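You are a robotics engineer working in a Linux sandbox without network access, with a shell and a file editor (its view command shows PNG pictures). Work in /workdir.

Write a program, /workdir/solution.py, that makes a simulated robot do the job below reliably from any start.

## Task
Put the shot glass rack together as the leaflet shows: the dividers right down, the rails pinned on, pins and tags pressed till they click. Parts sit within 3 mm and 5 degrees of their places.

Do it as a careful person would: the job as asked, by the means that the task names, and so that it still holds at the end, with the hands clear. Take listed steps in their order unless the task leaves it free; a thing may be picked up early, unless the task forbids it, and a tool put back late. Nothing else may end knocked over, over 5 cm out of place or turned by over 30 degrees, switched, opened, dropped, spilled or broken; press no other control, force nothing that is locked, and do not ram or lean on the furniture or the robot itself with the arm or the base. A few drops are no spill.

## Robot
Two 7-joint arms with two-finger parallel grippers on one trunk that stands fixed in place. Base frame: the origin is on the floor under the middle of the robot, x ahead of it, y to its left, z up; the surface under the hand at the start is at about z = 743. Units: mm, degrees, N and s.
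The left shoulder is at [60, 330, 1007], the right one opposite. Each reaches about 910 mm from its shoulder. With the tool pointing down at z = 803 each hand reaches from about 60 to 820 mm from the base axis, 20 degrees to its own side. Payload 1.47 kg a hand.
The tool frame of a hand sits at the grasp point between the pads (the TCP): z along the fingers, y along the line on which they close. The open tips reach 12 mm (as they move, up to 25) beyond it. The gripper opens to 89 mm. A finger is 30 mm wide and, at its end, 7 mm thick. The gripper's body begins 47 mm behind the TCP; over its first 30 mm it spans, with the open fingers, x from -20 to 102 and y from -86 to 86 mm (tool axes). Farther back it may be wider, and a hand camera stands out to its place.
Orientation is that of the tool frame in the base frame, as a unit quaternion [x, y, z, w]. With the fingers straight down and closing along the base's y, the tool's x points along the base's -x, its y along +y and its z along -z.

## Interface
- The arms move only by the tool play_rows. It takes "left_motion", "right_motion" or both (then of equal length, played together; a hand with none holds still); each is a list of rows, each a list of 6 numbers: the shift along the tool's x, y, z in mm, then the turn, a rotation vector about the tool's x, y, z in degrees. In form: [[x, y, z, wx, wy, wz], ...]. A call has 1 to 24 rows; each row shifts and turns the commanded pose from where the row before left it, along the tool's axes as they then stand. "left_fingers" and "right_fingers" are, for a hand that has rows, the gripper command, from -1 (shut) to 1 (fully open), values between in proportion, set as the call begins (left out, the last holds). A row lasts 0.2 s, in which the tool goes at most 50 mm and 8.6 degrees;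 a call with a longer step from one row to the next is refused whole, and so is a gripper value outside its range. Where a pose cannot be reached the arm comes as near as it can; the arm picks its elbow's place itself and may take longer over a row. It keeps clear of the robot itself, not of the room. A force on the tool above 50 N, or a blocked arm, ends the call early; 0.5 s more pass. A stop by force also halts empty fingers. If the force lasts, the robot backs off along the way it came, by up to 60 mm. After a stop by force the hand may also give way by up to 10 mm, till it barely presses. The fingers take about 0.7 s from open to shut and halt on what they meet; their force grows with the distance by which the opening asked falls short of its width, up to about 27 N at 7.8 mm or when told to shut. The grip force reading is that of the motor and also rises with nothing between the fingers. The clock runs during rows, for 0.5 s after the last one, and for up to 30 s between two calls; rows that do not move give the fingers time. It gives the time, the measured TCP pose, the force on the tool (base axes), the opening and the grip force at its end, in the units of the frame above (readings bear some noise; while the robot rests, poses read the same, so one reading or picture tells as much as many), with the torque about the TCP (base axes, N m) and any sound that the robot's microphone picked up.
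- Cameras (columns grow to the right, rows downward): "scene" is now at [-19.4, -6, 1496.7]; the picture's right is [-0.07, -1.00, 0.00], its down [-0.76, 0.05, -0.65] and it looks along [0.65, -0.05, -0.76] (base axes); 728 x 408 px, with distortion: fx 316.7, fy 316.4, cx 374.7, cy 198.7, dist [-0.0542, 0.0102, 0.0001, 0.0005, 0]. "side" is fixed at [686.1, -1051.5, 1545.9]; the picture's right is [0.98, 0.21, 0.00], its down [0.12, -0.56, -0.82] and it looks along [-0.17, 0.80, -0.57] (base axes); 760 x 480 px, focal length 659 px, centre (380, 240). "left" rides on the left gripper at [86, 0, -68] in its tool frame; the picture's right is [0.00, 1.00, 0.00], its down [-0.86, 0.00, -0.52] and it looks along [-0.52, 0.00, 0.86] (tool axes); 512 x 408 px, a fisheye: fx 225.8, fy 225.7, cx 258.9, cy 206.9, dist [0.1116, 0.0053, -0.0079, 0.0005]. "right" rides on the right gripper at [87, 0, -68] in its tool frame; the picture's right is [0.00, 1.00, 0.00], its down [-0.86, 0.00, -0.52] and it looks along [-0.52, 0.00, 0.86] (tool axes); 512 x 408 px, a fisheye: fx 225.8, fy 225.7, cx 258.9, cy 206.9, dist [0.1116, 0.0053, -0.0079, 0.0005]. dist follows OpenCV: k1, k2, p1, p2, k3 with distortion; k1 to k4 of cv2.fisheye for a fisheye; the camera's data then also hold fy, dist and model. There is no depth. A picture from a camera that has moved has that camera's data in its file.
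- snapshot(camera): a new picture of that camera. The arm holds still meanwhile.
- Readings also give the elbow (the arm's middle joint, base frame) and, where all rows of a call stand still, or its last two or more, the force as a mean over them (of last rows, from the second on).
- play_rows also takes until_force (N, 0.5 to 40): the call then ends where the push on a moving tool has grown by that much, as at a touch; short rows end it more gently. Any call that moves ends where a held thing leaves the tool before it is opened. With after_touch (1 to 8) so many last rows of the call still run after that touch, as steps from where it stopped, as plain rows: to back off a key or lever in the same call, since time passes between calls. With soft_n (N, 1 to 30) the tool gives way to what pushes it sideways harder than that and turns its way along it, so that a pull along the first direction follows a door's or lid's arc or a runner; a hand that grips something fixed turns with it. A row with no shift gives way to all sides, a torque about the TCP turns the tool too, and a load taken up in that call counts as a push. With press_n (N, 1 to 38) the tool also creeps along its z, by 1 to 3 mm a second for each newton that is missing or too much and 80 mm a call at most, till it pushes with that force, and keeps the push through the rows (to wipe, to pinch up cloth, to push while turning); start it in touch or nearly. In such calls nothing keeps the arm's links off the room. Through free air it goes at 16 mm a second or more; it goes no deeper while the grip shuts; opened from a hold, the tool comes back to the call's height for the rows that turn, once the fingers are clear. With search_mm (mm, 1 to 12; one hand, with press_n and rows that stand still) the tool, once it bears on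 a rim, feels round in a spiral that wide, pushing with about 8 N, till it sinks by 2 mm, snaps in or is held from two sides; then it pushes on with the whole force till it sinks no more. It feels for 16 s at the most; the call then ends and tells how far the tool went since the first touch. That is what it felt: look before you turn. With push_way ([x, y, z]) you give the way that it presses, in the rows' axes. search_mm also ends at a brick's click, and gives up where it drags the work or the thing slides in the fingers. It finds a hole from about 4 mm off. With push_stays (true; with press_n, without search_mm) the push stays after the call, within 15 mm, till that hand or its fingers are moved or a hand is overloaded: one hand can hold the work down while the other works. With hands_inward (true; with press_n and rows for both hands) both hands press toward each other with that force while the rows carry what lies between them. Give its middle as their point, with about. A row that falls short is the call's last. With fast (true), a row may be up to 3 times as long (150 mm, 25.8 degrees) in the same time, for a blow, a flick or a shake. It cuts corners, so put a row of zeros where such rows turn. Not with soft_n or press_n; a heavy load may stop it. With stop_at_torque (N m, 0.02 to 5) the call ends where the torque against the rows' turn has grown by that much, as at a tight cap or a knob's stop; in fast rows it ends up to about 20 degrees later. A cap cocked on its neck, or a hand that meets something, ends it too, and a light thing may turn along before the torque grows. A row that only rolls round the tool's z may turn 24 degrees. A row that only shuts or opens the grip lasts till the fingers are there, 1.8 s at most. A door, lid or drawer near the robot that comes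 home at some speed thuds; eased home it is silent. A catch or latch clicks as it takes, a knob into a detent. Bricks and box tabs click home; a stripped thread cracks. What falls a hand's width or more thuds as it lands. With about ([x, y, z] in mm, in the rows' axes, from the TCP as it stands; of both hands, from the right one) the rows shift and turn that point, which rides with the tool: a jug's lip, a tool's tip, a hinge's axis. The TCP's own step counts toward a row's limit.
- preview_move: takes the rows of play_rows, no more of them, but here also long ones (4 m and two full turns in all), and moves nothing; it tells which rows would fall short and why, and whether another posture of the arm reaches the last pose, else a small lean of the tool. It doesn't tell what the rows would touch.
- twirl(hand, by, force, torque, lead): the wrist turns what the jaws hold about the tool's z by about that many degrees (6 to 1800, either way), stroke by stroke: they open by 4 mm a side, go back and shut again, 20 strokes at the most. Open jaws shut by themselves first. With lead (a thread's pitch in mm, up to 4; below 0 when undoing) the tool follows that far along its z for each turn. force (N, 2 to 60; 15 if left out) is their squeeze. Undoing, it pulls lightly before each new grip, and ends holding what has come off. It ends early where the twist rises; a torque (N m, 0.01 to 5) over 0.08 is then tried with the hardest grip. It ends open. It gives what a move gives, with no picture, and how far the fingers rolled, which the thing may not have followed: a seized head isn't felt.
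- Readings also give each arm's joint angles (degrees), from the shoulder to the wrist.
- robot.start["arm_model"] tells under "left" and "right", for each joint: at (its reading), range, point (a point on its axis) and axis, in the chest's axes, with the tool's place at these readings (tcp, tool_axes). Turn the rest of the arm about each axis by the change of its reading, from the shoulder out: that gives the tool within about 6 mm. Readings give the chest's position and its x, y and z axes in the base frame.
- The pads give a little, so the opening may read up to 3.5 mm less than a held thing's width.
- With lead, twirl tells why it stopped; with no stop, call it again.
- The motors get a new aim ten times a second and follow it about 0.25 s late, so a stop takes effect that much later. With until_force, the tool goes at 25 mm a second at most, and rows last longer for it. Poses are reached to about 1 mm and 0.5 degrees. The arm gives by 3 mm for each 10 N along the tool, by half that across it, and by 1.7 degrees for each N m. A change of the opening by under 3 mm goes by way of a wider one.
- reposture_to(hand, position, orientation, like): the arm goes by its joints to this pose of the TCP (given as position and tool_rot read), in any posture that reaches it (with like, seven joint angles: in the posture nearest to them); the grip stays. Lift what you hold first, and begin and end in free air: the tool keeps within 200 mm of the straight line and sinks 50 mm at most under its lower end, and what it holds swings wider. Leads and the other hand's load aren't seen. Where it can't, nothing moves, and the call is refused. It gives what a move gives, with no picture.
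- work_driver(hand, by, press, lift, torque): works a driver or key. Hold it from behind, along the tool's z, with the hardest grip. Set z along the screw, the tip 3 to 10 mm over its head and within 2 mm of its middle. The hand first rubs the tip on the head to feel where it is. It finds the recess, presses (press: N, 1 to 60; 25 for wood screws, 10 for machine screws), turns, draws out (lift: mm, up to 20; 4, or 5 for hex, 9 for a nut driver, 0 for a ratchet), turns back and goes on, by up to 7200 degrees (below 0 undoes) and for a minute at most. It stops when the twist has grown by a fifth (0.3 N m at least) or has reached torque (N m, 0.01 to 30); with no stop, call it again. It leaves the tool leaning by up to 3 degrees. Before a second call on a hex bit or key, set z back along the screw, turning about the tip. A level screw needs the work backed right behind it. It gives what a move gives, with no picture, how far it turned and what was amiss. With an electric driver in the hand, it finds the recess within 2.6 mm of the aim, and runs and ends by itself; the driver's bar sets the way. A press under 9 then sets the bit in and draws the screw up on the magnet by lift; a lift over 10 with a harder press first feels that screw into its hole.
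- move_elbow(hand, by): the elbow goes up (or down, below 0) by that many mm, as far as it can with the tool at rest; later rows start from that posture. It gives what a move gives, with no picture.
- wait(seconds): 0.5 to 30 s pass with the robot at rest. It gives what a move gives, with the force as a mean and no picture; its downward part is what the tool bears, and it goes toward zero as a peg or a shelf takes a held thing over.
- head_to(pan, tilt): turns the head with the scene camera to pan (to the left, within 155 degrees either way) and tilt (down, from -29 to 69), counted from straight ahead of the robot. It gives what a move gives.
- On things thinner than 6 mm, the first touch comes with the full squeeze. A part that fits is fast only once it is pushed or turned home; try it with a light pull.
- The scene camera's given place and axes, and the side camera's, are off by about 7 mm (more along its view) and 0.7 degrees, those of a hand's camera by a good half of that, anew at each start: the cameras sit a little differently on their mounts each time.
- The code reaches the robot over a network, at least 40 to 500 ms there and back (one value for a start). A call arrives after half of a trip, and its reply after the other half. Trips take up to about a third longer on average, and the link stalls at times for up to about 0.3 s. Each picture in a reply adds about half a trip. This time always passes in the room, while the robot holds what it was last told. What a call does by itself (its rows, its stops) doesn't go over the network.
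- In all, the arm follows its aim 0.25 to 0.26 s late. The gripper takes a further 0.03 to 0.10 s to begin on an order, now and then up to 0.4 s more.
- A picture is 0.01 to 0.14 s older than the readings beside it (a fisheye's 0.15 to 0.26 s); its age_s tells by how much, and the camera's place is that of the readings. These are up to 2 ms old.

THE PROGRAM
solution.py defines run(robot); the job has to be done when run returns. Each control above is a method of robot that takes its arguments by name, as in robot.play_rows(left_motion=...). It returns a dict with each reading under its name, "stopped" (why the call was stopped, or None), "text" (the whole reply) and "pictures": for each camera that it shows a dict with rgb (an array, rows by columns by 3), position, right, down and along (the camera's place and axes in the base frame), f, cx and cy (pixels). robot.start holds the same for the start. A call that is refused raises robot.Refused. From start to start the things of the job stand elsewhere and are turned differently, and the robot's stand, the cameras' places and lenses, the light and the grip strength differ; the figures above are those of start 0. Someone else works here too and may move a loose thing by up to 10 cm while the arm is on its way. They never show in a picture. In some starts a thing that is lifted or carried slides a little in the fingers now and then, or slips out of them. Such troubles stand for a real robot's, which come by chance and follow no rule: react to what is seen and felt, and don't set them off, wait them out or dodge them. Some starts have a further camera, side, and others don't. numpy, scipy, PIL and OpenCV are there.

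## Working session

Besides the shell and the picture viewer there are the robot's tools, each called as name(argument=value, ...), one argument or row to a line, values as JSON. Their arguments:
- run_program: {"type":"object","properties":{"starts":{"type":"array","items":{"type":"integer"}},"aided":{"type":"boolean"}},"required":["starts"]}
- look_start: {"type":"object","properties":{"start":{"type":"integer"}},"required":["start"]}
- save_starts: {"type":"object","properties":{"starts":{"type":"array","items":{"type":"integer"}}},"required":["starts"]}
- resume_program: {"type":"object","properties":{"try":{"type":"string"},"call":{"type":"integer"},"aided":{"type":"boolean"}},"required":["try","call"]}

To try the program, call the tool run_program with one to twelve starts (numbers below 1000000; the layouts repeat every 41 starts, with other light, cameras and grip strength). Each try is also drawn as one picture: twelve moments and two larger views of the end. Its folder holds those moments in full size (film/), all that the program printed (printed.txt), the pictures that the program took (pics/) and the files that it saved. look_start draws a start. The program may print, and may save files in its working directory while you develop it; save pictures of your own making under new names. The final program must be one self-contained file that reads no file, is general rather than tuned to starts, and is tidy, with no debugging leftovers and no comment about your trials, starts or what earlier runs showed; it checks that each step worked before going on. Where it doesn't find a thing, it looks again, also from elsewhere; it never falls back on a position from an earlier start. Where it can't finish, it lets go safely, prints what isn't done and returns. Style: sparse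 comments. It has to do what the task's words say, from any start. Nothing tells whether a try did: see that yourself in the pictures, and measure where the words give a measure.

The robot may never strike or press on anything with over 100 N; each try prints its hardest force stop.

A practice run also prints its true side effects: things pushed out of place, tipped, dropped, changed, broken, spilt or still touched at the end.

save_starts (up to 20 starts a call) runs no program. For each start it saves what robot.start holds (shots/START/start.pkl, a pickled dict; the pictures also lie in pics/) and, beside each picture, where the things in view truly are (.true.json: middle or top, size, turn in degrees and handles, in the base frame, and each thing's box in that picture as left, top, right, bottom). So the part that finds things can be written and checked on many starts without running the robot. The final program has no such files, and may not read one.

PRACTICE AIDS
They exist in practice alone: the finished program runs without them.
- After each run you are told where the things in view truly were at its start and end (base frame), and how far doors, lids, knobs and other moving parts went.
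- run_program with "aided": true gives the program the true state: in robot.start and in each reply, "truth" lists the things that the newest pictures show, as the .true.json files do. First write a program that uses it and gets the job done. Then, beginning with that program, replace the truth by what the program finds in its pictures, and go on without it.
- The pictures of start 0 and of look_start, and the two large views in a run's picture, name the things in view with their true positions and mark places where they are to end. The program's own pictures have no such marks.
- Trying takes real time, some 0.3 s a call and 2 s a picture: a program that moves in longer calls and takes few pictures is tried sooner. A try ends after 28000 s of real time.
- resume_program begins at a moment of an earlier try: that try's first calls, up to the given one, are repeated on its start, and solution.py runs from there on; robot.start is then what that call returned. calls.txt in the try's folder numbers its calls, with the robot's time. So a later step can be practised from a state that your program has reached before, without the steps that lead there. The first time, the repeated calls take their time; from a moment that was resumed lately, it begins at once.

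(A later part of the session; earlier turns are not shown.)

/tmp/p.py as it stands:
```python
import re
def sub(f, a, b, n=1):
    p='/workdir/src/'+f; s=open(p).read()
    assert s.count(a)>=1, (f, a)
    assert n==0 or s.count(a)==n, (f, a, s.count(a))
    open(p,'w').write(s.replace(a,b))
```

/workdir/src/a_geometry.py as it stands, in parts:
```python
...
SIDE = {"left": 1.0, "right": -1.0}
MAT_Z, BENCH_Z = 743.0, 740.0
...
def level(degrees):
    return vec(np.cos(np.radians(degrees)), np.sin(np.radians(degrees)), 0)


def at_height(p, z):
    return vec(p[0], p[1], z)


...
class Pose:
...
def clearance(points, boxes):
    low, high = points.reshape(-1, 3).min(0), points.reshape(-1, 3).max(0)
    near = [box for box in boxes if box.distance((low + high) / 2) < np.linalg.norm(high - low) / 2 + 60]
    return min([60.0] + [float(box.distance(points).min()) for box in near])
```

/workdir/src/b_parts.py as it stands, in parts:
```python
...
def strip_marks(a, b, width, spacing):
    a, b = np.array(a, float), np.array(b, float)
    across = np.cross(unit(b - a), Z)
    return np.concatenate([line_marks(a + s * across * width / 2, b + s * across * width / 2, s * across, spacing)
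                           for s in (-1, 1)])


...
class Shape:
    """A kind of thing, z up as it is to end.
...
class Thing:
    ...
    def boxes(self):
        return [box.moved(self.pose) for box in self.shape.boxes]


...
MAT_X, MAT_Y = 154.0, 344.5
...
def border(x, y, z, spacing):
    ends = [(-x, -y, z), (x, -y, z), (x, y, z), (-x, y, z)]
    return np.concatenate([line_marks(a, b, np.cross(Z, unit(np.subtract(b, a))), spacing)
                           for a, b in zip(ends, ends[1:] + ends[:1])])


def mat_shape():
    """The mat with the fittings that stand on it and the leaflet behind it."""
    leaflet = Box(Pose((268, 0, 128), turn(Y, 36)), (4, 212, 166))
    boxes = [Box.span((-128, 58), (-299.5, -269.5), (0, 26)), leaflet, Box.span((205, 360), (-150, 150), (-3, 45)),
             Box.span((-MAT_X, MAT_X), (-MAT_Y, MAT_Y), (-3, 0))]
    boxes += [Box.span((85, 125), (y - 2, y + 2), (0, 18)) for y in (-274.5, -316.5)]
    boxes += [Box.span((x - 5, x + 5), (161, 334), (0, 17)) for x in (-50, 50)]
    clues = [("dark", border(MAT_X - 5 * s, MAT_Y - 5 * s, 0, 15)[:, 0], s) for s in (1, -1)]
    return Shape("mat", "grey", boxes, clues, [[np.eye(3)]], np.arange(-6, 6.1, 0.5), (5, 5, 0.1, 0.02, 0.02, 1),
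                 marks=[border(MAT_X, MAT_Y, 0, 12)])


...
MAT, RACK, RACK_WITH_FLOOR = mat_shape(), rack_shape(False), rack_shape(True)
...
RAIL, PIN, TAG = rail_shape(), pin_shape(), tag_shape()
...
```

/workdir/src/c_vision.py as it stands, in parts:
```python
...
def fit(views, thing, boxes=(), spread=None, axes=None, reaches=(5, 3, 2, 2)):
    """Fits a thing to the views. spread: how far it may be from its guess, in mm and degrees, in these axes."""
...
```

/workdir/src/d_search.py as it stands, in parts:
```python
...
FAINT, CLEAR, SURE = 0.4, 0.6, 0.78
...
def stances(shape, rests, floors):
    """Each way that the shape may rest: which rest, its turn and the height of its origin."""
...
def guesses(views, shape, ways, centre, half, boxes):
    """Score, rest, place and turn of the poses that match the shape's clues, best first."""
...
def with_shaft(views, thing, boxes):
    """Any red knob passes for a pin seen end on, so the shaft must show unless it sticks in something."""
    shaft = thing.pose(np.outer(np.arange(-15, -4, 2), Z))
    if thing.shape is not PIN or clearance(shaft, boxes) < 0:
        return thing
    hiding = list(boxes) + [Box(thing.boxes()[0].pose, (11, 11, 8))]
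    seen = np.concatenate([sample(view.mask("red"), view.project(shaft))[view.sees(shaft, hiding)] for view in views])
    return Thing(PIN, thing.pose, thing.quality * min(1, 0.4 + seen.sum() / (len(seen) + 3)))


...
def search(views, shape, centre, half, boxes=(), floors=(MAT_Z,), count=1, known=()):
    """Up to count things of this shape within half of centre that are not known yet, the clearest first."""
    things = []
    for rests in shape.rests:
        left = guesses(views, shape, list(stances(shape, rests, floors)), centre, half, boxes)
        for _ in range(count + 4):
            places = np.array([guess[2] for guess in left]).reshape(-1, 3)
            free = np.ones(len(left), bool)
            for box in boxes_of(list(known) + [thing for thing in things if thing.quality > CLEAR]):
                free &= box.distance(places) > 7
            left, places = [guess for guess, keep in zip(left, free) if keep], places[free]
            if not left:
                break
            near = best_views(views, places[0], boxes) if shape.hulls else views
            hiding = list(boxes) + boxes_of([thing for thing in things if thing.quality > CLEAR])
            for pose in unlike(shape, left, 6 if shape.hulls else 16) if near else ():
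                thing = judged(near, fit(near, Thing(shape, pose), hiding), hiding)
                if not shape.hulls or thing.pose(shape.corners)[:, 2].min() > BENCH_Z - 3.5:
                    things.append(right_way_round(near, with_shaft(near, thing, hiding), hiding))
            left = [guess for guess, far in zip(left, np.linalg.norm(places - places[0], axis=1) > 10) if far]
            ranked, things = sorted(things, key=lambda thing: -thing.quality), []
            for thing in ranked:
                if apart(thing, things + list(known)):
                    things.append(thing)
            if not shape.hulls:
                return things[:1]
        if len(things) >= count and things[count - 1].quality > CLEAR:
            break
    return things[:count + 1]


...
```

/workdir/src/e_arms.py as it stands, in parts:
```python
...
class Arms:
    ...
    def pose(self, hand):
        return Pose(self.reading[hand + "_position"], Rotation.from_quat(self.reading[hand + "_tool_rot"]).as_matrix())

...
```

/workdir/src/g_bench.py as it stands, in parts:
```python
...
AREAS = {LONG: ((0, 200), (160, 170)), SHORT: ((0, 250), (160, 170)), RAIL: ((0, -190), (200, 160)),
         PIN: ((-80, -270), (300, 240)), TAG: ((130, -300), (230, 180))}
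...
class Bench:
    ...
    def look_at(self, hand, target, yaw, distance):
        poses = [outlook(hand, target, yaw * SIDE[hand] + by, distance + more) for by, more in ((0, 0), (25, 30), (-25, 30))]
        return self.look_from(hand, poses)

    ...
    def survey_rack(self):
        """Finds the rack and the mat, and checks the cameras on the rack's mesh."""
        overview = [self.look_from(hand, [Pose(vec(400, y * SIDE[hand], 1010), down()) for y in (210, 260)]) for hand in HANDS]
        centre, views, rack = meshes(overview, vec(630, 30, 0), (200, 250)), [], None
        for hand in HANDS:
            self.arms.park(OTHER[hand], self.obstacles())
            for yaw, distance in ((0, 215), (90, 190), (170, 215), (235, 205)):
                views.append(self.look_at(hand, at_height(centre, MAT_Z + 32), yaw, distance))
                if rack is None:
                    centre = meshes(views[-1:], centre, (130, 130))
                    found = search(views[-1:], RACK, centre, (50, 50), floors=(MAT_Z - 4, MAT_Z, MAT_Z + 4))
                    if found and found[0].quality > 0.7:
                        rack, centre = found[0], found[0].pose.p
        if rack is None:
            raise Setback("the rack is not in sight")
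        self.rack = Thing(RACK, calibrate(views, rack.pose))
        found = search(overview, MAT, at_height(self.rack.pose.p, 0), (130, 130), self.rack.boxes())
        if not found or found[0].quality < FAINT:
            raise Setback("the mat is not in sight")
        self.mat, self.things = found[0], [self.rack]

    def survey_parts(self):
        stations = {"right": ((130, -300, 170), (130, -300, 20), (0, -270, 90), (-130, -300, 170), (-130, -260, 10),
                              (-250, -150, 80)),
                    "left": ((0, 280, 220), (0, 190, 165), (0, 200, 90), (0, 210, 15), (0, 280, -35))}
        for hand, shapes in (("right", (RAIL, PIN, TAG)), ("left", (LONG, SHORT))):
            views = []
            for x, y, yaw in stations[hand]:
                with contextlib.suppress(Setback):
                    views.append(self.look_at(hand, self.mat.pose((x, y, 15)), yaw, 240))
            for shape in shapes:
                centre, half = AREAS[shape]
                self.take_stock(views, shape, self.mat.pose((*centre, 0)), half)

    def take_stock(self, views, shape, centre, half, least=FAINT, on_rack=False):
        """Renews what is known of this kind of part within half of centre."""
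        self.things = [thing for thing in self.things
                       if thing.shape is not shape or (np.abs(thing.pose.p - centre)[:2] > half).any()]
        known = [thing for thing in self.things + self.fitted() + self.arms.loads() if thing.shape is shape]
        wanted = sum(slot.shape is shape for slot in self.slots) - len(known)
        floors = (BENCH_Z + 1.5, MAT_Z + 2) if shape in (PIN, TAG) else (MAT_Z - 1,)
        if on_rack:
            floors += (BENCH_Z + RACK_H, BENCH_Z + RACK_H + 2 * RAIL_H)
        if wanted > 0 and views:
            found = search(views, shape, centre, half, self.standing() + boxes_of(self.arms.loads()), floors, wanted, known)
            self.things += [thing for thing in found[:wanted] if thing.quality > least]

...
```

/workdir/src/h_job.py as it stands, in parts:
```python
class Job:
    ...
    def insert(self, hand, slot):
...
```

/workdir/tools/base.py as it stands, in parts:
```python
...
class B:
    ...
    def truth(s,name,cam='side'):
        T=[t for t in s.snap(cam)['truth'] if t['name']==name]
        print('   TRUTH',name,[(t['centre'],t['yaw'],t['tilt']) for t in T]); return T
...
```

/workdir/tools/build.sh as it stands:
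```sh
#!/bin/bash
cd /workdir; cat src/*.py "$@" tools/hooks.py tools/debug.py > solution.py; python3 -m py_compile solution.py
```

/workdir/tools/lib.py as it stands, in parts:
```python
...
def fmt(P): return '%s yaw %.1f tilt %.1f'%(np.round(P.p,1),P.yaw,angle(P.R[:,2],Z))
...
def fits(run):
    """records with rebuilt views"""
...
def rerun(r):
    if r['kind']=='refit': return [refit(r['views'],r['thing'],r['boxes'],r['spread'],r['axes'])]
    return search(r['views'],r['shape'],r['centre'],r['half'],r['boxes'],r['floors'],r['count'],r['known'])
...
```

View /workdir/view/a.png

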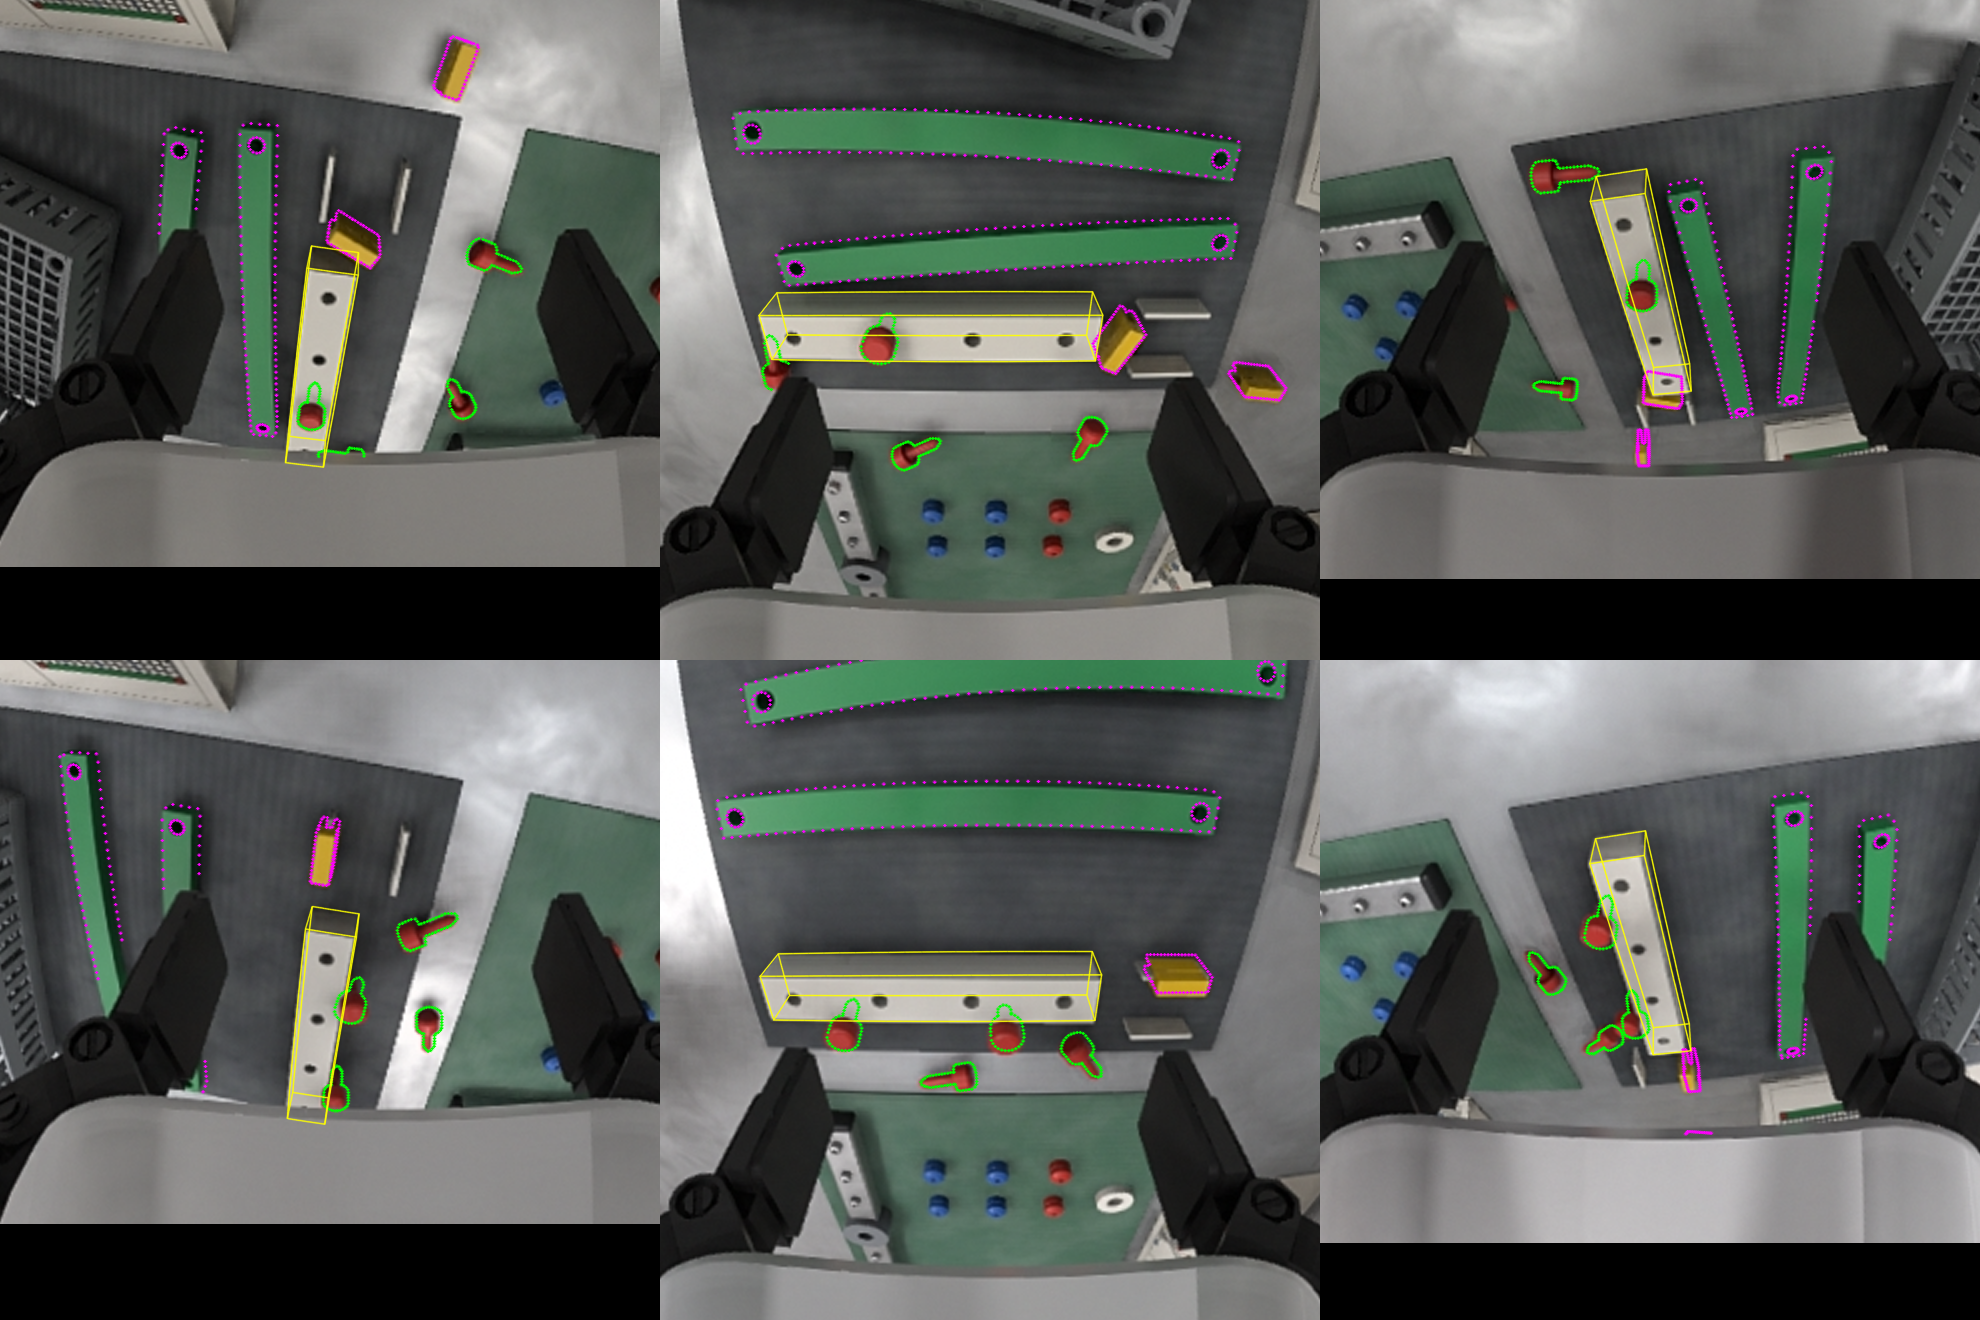

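```bash
cd /workdir && cat > /tmp/e1.py <<'E'
exec(open('/tmp/p.py').read())
sub('b_parts.py', '''    return Shape("mat", "grey", boxes, clues, [[np.eye(3)]], np.arange(-6, 6.1, 0.5), (5, 5, 0.1, 0.02, 0.02, 1),
                 marks=[border(MAT_X, MAT_Y, 0, 12)])''', '''    block = [strip_marks((-124, -284.5, 26), (54, -284.5, 26), 30, 6), strip_marks((-35, -296, 26), (-35, -273, 26), 186, 2)]
    return Shape("mat", "grey", boxes, clues, [[np.eye(3)]], np.arange(-6, 6.1, 0.5), (5, 5, 0.1, 0.02, 0.02, 1),
                 marks=[border(MAT_X, MAT_Y, 0, 12)] + block)''')
sub('g_bench.py', '''            for shape in shapes:
                centre, half = AREAS[shape]''', '''            if hand == "right":
                self.mat = fit(views, self.mat, self.rack.boxes())
            for shape in shapes:
                centre, half = AREAS[shape]''')
E
python3 /tmp/e1.py; cat > /tmp/t2.py <<'E'
exec(open('/workdir/tools/lib.py').read())
for s in (0,3,12):
    F=fits('009_start%d'%s)
    m=[r for r in F if r['shape'] is MAT][0]; print([(fmt(t.pose),t.quality) for t in rerun(m)])
    r=[r for r in F if r['shape'] is PIN][0]
    mat=fit(r['views'],m['result'][0],m['boxes']); print(s,fmt(mat.pose),mat.quality)
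    r['boxes']=mat.boxes()[:3]+mat.boxes()[4:]+r['boxes'][7:]
    if s==3:
        L=guesses(r['views'],PIN,list(stances(PIN,PIN.rests[0],r['floors'])),r['centre'],r['half'],r['boxes']); seen=[]
        for g in L:
            if all(np.linalg.norm(g[2]-q)>10 for q in seen): seen.append(g[2]); print('   %.2f'%g[0],g[1],g[2])
            if len(seen)>18: break
    for t in rerun(r): print(s,'%.2f'%t.quality,fmt(t.pose))
E
python3 /tmp/t2.py
```

```text
[('[617.2  19.  743. ] yaw 0.0 tilt 0.0', 0.7570729013387565)]
0 [619.3  19.4 743. ] yaw -0.1 tilt 0.0 0.7327157474876473
0 0.94 [ 685.1 -273.1  753.1] yaw 178.4 tilt 91.1
0 0.91 [ 439.7 -264.   749.8] yaw 167.5 tilt 90.8
0 0.91 [ 635.7 -345.4  747.6] yaw -131.7 tilt 75.5
0 0.90 [ 518.9 -342.6  748.1] yaw -94.9 tilt 73.0
0 0.53 [ 673.7 -492.5  758.5] yaw -157.1 tilt 34.3
[('[617.9  19.2 743. ] yaw -0.2 tilt 0.0', 0.7151282450149804)]
3 [620.7  19.7 743.1] yaw -0.3 tilt 0.0 0.7301552700531325
   0.84 4 [ 686.2 -370.4  750.5]
   0.81 2 [ 678.7 -450.4  752. ]
   0.80 4 [ 566.2 -370.4  754. ]
   0.75 4 [ 481.2 -295.4  754. ]
   0.72 1 [ 673.7 -440.4  758.3]
   0.63 2 [ 556.2 -380.4  752. ]
   0.60 2 [ 686.2 -360.4  755.5]
   0.57 1 [ 673.7 -490.4  758.3]
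   0.56 1 [ 558.7 -372.9  761.8]
   0.53 1 [ 481.2 -305.4  758.3]
   0.52 1 [ 686.2 -350.4  761.8]
   0.47 4 [ 681.2 -350.4  750.5]
   0.46 3 [ 698.7 -357.9  748.8]
   0.44 3 [ 476.2 -312.9  748.8]
   0.43 4 [ 681.2 -440.4  750.5]
   0.43 4 [ 691.2 -347.9  750.5]
   0.43 4 [ 551.2 -367.9  754. ]
   0.41 1 [ 576.2 -362.9  761.8]
   0.41 4 [ 688.7 -450.4  750.5]
3 0.90 [ 686.1 -368.9  749.7] yaw 164.2 tilt 89.6
3 0.89 [ 566.8 -371.2  752.7] yaw -55.5 tilt 93.9
3 0.87 [ 481.2 -294.   753. ] yaw -3.1 tilt 92.5
3 0.64 [ 676.7 -494.   756.5] yaw -158.3 tilt 47.3
3 0.34 [ 677.9 -455.4  748.8] yaw -168.9 tilt 61.0
[('[620.4 115.9 743. ] yaw -0.5 tilt 0.0', 0.6722859771105071)]
12 [622.  117.7 743. ] yaw -0.7 tilt 0.0 0.5877510459616458
12 0.83 [ 678.2 -224.7  752.3] yaw -146.5 tilt 83.9
12 0.81 [ 586.9 -245.7  749.4] yaw 98.8 tilt 94.1
12 0.80 [ 537.4 -183.2  763.5] yaw -58.2 tilt 23.8
12 0.61 [ 626.2 -186.1  763.4] yaw 0.0 tilt 1.3
12 0.45 [ 674.1 -398.4  757. ] yaw -169.8 tilt 60.9
```

```bash
cd /workdir && cat > /tmp/e1.py <<'E'
exec(open('/tmp/p.py').read())
sub('d_search.py', '''        for _ in range(count + 4):''', '''        for _ in range(count + 6):''')
sub('d_search.py', '''            left = [guess for guess, far in zip(left, np.linalg.norm(places - places[0], axis=1) > 10) if far]
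''', '''            left = [guess for guess, away in zip(left, np.linalg.norm(places - places[0], axis=1))
                    if away > (10 if guess[0] > 0.8 * left[0][0] else 28)]
''')
sub('d_search.py', '''            if not shape.hulls:
                return things[:1]
''', '''            if not shape.hulls or (len(things) >= count and things[count - 1].quality > SURE):
                return things[:count]
''')
sub('d_search.py', "    return things[:count + 1]", "    return things[:count]")
sub('g_bench.py', "for thing in found[:wanted] if", "for thing in found if")
sub('g_bench.py', '''            for yaw, distance in ((0, 215), (90, 190), (170, 215), (235, 205)):
                views.append(self.look_at(hand, at_height(centre, MAT_Z + 32), yaw, distance))''',
'''            for yaw, distance, aside in ((0, 215, 45), (90, 190, -45), (170, 215, -50), (235, 205, 45)):
                target = at_height(centre, MAT_Z + 32) + aside * level(SIDE[hand] * (yaw + 90))
                views.append(self.look_at(hand, target, yaw, distance))''')
E
python3 /tmp/e1.py; cat > /tmp/t2.py <<'E'
exec(open('/workdir/tools/lib.py').read())
for s in (0,3,12):
    F=fits('009_start%d'%s)
    r=[r for r in F if r['shape'] is PIN][0]; t0=time.time()
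    for t in rerun(r): print(s,'%.2f'%t.quality,fmt(t.pose))
    print(time.time()-t0)
E
python3 /tmp/t2.py; tools/build.sh
```

```text
0 0.91 [ 439.7 -264.   749.8] yaw 167.5 tilt 90.8
0 0.91 [ 635.7 -345.4  747.6] yaw -131.7 tilt 75.5
0 0.90 [ 518.9 -342.6  748.1] yaw -94.9 tilt 73.0
0 0.83 [ 685.2 -273.1  753.1] yaw 178.3 tilt 90.7
6.373713970184326
3 0.92 [ 481.2 -294.   752.8] yaw -3.7 tilt 91.3
3 0.90 [ 686.1 -368.9  749.7] yaw 164.2 tilt 89.6
3 0.89 [ 566.8 -371.2  752.7] yaw -55.5 tilt 93.9
3 0.86 [ 556.3 -265.4  764.1] yaw -0.2 tilt 9.4
8.604885816574097
12 0.83 [ 678.2 -224.7  752.3] yaw -146.5 tilt 83.9
12 0.81 [ 586.9 -245.7  749.4] yaw 98.8 tilt 94.1
12 0.79 [ 530.9 -184.4  763.2] yaw 38.5 tilt 17.9
12 0.77 [ 627.  -185.3  762.6] yaw -11.5 tilt 17.0
9.559725046157837
```

```bash
cd /workdir && python3 - <<'E'
import sys,collections; sys.path.insert(0,'tools'); from truth import truth
c=collections.Counter()
for s in range(41):
    for t in truth(s):
        if t['name']=='push pin': c[(t['tilt'],t['centre'][2])]+=1
print(sorted(c.items()))
c=collections.Counter()
for s in range(41):
    for t in truth(s):
        if t['name']=='rack tag': c[(t['tilt'],t['centre'][2])]+=1
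print(sorted(c.items()))
E
```

```text
[((0, 763.0), 11), ((2, 763.0), 1), ((3, 763.0), 2), ((5, 763.0), 2), ((7, 763.0), 2), ((8, 763.0), 1), ((10, 762.0), 1), ((58, 754.0), 1), ((69, 749.0), 1), ((75, 748.0), 1), ((77, 747.0), 18), ((77, 750.0), 6), ((78, 747.0), 1), ((80, 748.0), 1), ((90, 749.0), 41), ((90, 752.0), 73), ((180, 761.0), 1)]
[((0, 752.0), 32), ((0, 755.0), 30), ((0, 759.0), 6), ((9, 755.0), 2), ((10, 755.0), 4), ((10, 758.0), 1), ((11, 755.0), 1), ((14, 759.0), 1), ((90, 745.0), 5)]
```

```bash
cd /workdir && cat > /tmp/e1.py <<'E'
exec(open('/tmp/p.py').read())
sub('d_search.py', '''    if thing.shape is not PIN or clearance(shaft, boxes) < 0:
        return thing
''', '''    if thing.shape is not PIN:
        return thing
    if thing.pose.R[2, 2] > 0.87 and clearance(shaft, boxes) < 6:
        return Thing(PIN, Pose(thing.pose(12 * Z) - 12 * Z), thing.quality)
''')
sub('d_search.py', 'so the shaft must show unless it sticks in something."""', 'so the shaft must show, unless the pin stands in or by a holder."""')
E
python3 /tmp/e1.py; python3 /tmp/t2.py; tools/build.sh
```

```text
0 0.91 [ 439.7 -264.   749.8] yaw 167.5 tilt 90.8
0 0.91 [ 635.7 -345.4  747.6] yaw -131.7 tilt 75.5
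0 0.90 [ 518.9 -342.6  748.1] yaw -94.9 tilt 73.0
0 0.83 [ 685.2 -273.1  753.1] yaw 178.3 tilt 90.7
8.020973920822144
3 0.92 [ 481.2 -294.   752.8] yaw -3.7 tilt 91.3
3 0.90 [ 686.1 -368.9  749.7] yaw 164.2 tilt 89.6
3 0.89 [ 566.8 -371.2  752.7] yaw -55.5 tilt 93.9
3 0.86 [ 558.1 -264.7  763.9] yaw 0.0 tilt 0.0
9.424315452575684
12 0.83 [ 678.2 -224.7  752.3] yaw -146.5 tilt 83.9
12 0.81 [ 586.9 -245.7  749.4] yaw 98.8 tilt 94.1
12 0.79 [ 533.9 -186.5  762.6] yaw 0.0 tilt 0.0
12 0.77 [ 626.5 -188.8  762.1] yaw 0.0 tilt 0.0
8.997397184371948
```

run_program(
  starts=[0,3,12],
  aided=true,
)

```text
start 0: the program ran to its end; ended at 1154 s after 662 calls; force stops 0; side effects: none; picture: runs/010_start0/film.png
truly, at the start (base frame, mm): shot glass rack middle [608.0, 26.0, 773.0], turned -13.0 degrees; long divider middle [619.0, 195.0, 770.0], turned 0.0 degrees; long divider middle [619.0, 231.0, 770.0], turned 0.0 degrees; short divider middle [619.0, 267.0, 770.0], turned 0.0 degrees; short divider middle [619.0, 303.0, 770.0], turned 0.0 degrees; short divider middle [619.0, 339.0, 770.0], turned 0.0 degrees; top rail middle [621.0, -120.0, 749.0], turned -1.0 degrees; top rail middle [623.0, -176.0, 749.0], turned 7.0 degrees; push pin middle [441.0, -264.0, 749.0], turned 168.0 degrees; push pin middle [520.0, -343.0, 747.0], turned -89.0 degrees; push pin middle [637.0, -345.0, 747.0], turned -131.0 degrees; push pin middle [686.0, -273.0, 752.0], turned 178.0 degrees; rack tag middle [769.0, -269.0, 755.0], turned 130.0 degrees; rack tag middle [702.0, -332.0, 752.0], turned 92.0 degrees; wash jet middle [574.0, -450.0, 750.0], turned -90.0 degrees; wash jet middle [626.0, -450.0, 750.0], turned -90.0 degrees
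truly, at the end (base frame, mm): shot glass rack middle [340.0, 84.0, 770.0], turned -90.0 degrees; long divider middle [370.0, 84.0, 772.0], turned -90.0 degrees; long divider middle [310.0, 84.0, 772.0], turned -90.0 degrees; short divider middle [341.0, 143.0, 772.0], turned 0.0 degrees; short divider middle [340.0, 24.0, 772.0], turned 0.0 degrees; short divider middle [339.0, 84.0, 772.0], turned 0.0 degrees; top rail middle [256.0, 85.0, 806.0], turned -90.0 degrees; top rail middle [425.0, 84.0, 806.0], turned 89.0 degrees; push pin middle [424.0, -31.0, 806.0], turned 6.0 degrees; push pin middle [569.0, -13.0, 750.0], turned -93.0 degrees; push pin middle [559.0, -100.0, 752.0], turned -132.0 degrees; push pin middle [686.0, -273.0, 752.0], turned 178.0 degrees; rack tag middle [769.0, -269.0, 755.0], turned 130.0 degrees; rack tag middle [702.0, -332.0, 752.0], turned 92.0 degrees; wide wash arm middle [504.0, -535.0, 756.0], turned -90.0 degrees; wash jet middle [574.0, -450.0, 750.0], turned -90.0 degrees
Trying again: the short divider did not go in.
Trying again: the rail does not sit right.
Trying again: the hand-over missed.
Trying again: the hand-over missed.
Trying again: the grasp missed the pin.
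Trying again: the hand-over missed.
Trying again: the hand-over missed.
Trying again: the pin in the right hand is not clear.
Trying again: the hand-over missed.
Trying again: the grasp missed the pin.
Trying again: the pin in the right hand is not clear.
Trying again: the pin in the right hand is not clear.
Trying again: the pin in the right hand is not clear.
Not finished, a step keeps failing. Not fitted: 3 x pin, 2 x tag
END calls 662 pics 122 clock 1154 real 1386 cpu 165

start 3: the program ran to its end; ended at 1061 s after 546 calls; force stops 0; side effects: none; picture: runs/010_start3/film.png
truly, at the start (base frame, mm): shot glass rack middle [583.0, -3.0, 773.0], turned 165.0 degrees; long divider middle [611.0, 141.0, 744.0], turned -9.0 degrees; long divider middle [619.0, 231.0, 770.0], turned 0.0 degrees; short divider middle [619.0, 267.0, 770.0], turned 0.0 degrees; short divider middle [619.0, 303.0, 770.0], turned 0.0 degrees; short divider middle [619.0, 339.0, 770.0], turned 0.0 degrees; top rail middle [617.0, -162.0, 749.0], turned -3.0 degrees; top rail middle [627.0, -221.0, 749.0], turned 4.0 degrees; push pin middle [482.0, -294.0, 752.0], turned -4.0 degrees; push pin middle [559.0, -265.0, 763.0], turned -90.0 degrees; push pin middle [568.0, -372.0, 752.0], turned -57.0 degrees; push pin middle [687.0, -368.0, 749.0], turned 164.0 degrees; rack tag middle [693.0, -275.0, 755.0], turned -26.0 degrees; rack tag middle [801.0, -313.0, 752.0], turned -99.0 degrees; wash jet middle [574.0, -450.0, 750.0], turned -90.0 degrees; wash jet middle [626.0, -450.0, 750.0], turned -90.0 degrees
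truly, at the end (base frame, mm): shot glass rack middle [363.0, 0.0, 770.0], turned 90.0 degrees; long divider middle [333.0, 0.0, 772.0], turned -90.0 degrees; long divider middle [393.0, 0.0, 772.0], turned -90.0 degrees; short divider middle [362.0, 59.0, 772.0], turned 0.0 degrees; short divider middle [362.0, 0.0, 772.0], turned 1.0 degrees; short divider middle [363.0, -60.0, 772.0], turned 0.0 degrees; top rail middle [447.0, 1.0, 806.0], turned 90.0 degrees; top rail middle [278.0, 0.0, 806.0], turned 90.0 degrees; push pin middle [482.0, -294.0, 752.0], turned -4.0 degrees; push pin middle [448.0, -114.0, 806.0], turned 0.0 degrees; push pin middle [561.0, -11.0, 761.0], turned 1.0 degrees; push pin middle [554.0, -122.0, 761.0], turned 84.0 degrees; rack tag middle [693.0, -275.0, 755.0], turned -26.0 degrees; rack tag middle [801.0, -313.0, 752.0], turned -99.0 degrees; wide wash arm middle [504.0, -535.0, 756.0], turned -90.0 degrees; wash jet middle [574.0, -450.0, 750.0], turned -90.0 degrees
Trying again: the hand-over missed.
Trying again: the hand-over missed.
Trying again: the pin in the right hand is not clear.
Trying again: the pin in the right hand is not clear.
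Trying again: the pin did not go in.
Trying again: the pin did not go in.
Trying again: the pin slipped from the right hand.
Trying again: the left hand was stopped on its way: stopped in row 17 (left hand): the arm was blocked (forearm on something outside); the commanded pose is now the measured one.
Trying again: the left hand finds no way to where it is needed.
Not finished, a step keeps failing. Not fitted: 3 x pin, 2 x tag
END calls 546 pics 97 clock 1061 real 1268 cpu 179

start 12: the program ran to its end; ended at 1690 s after 826 calls; force stops 0; side effects: none; picture: runs/010_start12/film.png
truly, at the start (base frame, mm): shot glass rack middle [599.0, 155.0, 773.0], turned 177.0 degrees; long divider middle [619.0, 295.0, 770.0], turned 0.0 degrees; long divider middle [619.0, 331.0, 770.0], turned 0.0 degrees; short divider middle [619.0, 367.0, 770.0], turned 0.0 degrees; short divider middle [603.0, 403.0, 770.0], turned 0.0 degrees; short divider middle [619.0, 439.0, 770.0], turned 0.0 degrees; top rail middle [606.0, -66.0, 749.0], turned 0.0 degrees; top rail middle [630.0, -5.0, 749.0], turned 4.0 degrees; push pin middle [589.0, -244.0, 749.0], turned 102.0 degrees; push pin middle [535.0, -184.0, 763.0], turned 49.0 degrees; push pin middle [627.0, -185.0, 763.0], turned 165.0 degrees; push pin middle [680.0, -224.0, 752.0], turned -144.0 degrees; rack tag middle [724.0, -155.0, 759.0], turned -90.0 degrees; rack tag middle [908.0, -169.0, 752.0], turned 156.0 degrees; drip dish middle [419.0, 715.0, 751.0], turned -90.0 degrees; barrel seal middle [429.0, 800.0, 753.0], turned -90.0 degrees
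truly, at the end (base frame, mm): shot glass rack middle [361.0, -2.0, 770.0], turned 91.0 degrees; long divider middle [391.0, -2.0, 772.0], turned -89.0 degrees; long divider middle [331.0, -3.0, 772.0], turned -89.0 degrees; short divider middle [362.0, -63.0, 772.0], turned 1.0 degrees; short divider middle [361.0, -3.0, 772.0], turned 1.0 degrees; short divider middle [360.0, 57.0, 772.0], turned 1.0 degrees; top rail middle [446.0, -2.0, 806.0], turned 91.0 degrees; top rail middle [277.0, -4.0, 806.0], turned 91.0 degrees; push pin middle [278.0, -118.0, 806.0], turned -4.0 degrees; push pin middle [447.0, -116.0, 806.0], turned 142.0 degrees; push pin middle [444.0, 113.0, 806.0], turned -113.0 degrees; push pin middle [275.0, 111.0, 805.0], turned 126.0 degrees; rack tag middle [565.0, 91.0, 755.0], turned 120.0 degrees; rack tag middle [908.0, -169.0, 752.0], turned 156.0 degrees; wide wash arm middle [504.0, -435.0, 756.0], turned -90.0 degrees; wash jet middle [574.0, -405.0, 750.0], turned -90.0 degrees
Trying again: the pin in the right hand is not clear.
Trying again: the hand-over missed.
Trying again: the pin in the left hand is not clear.
Trying again: the pin in the left hand is not clear.
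Trying again: the pin in the left hand is not clear.
Trying again: the pin in the left hand is not clear.
Trying again: the pin in the left hand is not clear.
Trying again: the pin slipped from the right hand.
Trying again: the tag in the right hand is not clear.
Trying again: the tag in the right hand is not clear.
Trying again: the tag in the left hand is not clear.
Trying again: the tag did not go in.
Trying again: the tag did not go in.
Trying again: the tag did not go in.
Trying again: the tag in the left hand is not clear.
Trying again: the tag in the left hand is not clear.
Trying again: the tag did not go in.
Not finished, a step keeps failing. Not fitted: 2 x tag
END calls 826 pics 161 clock 1690 real 2048 cpu 269
```

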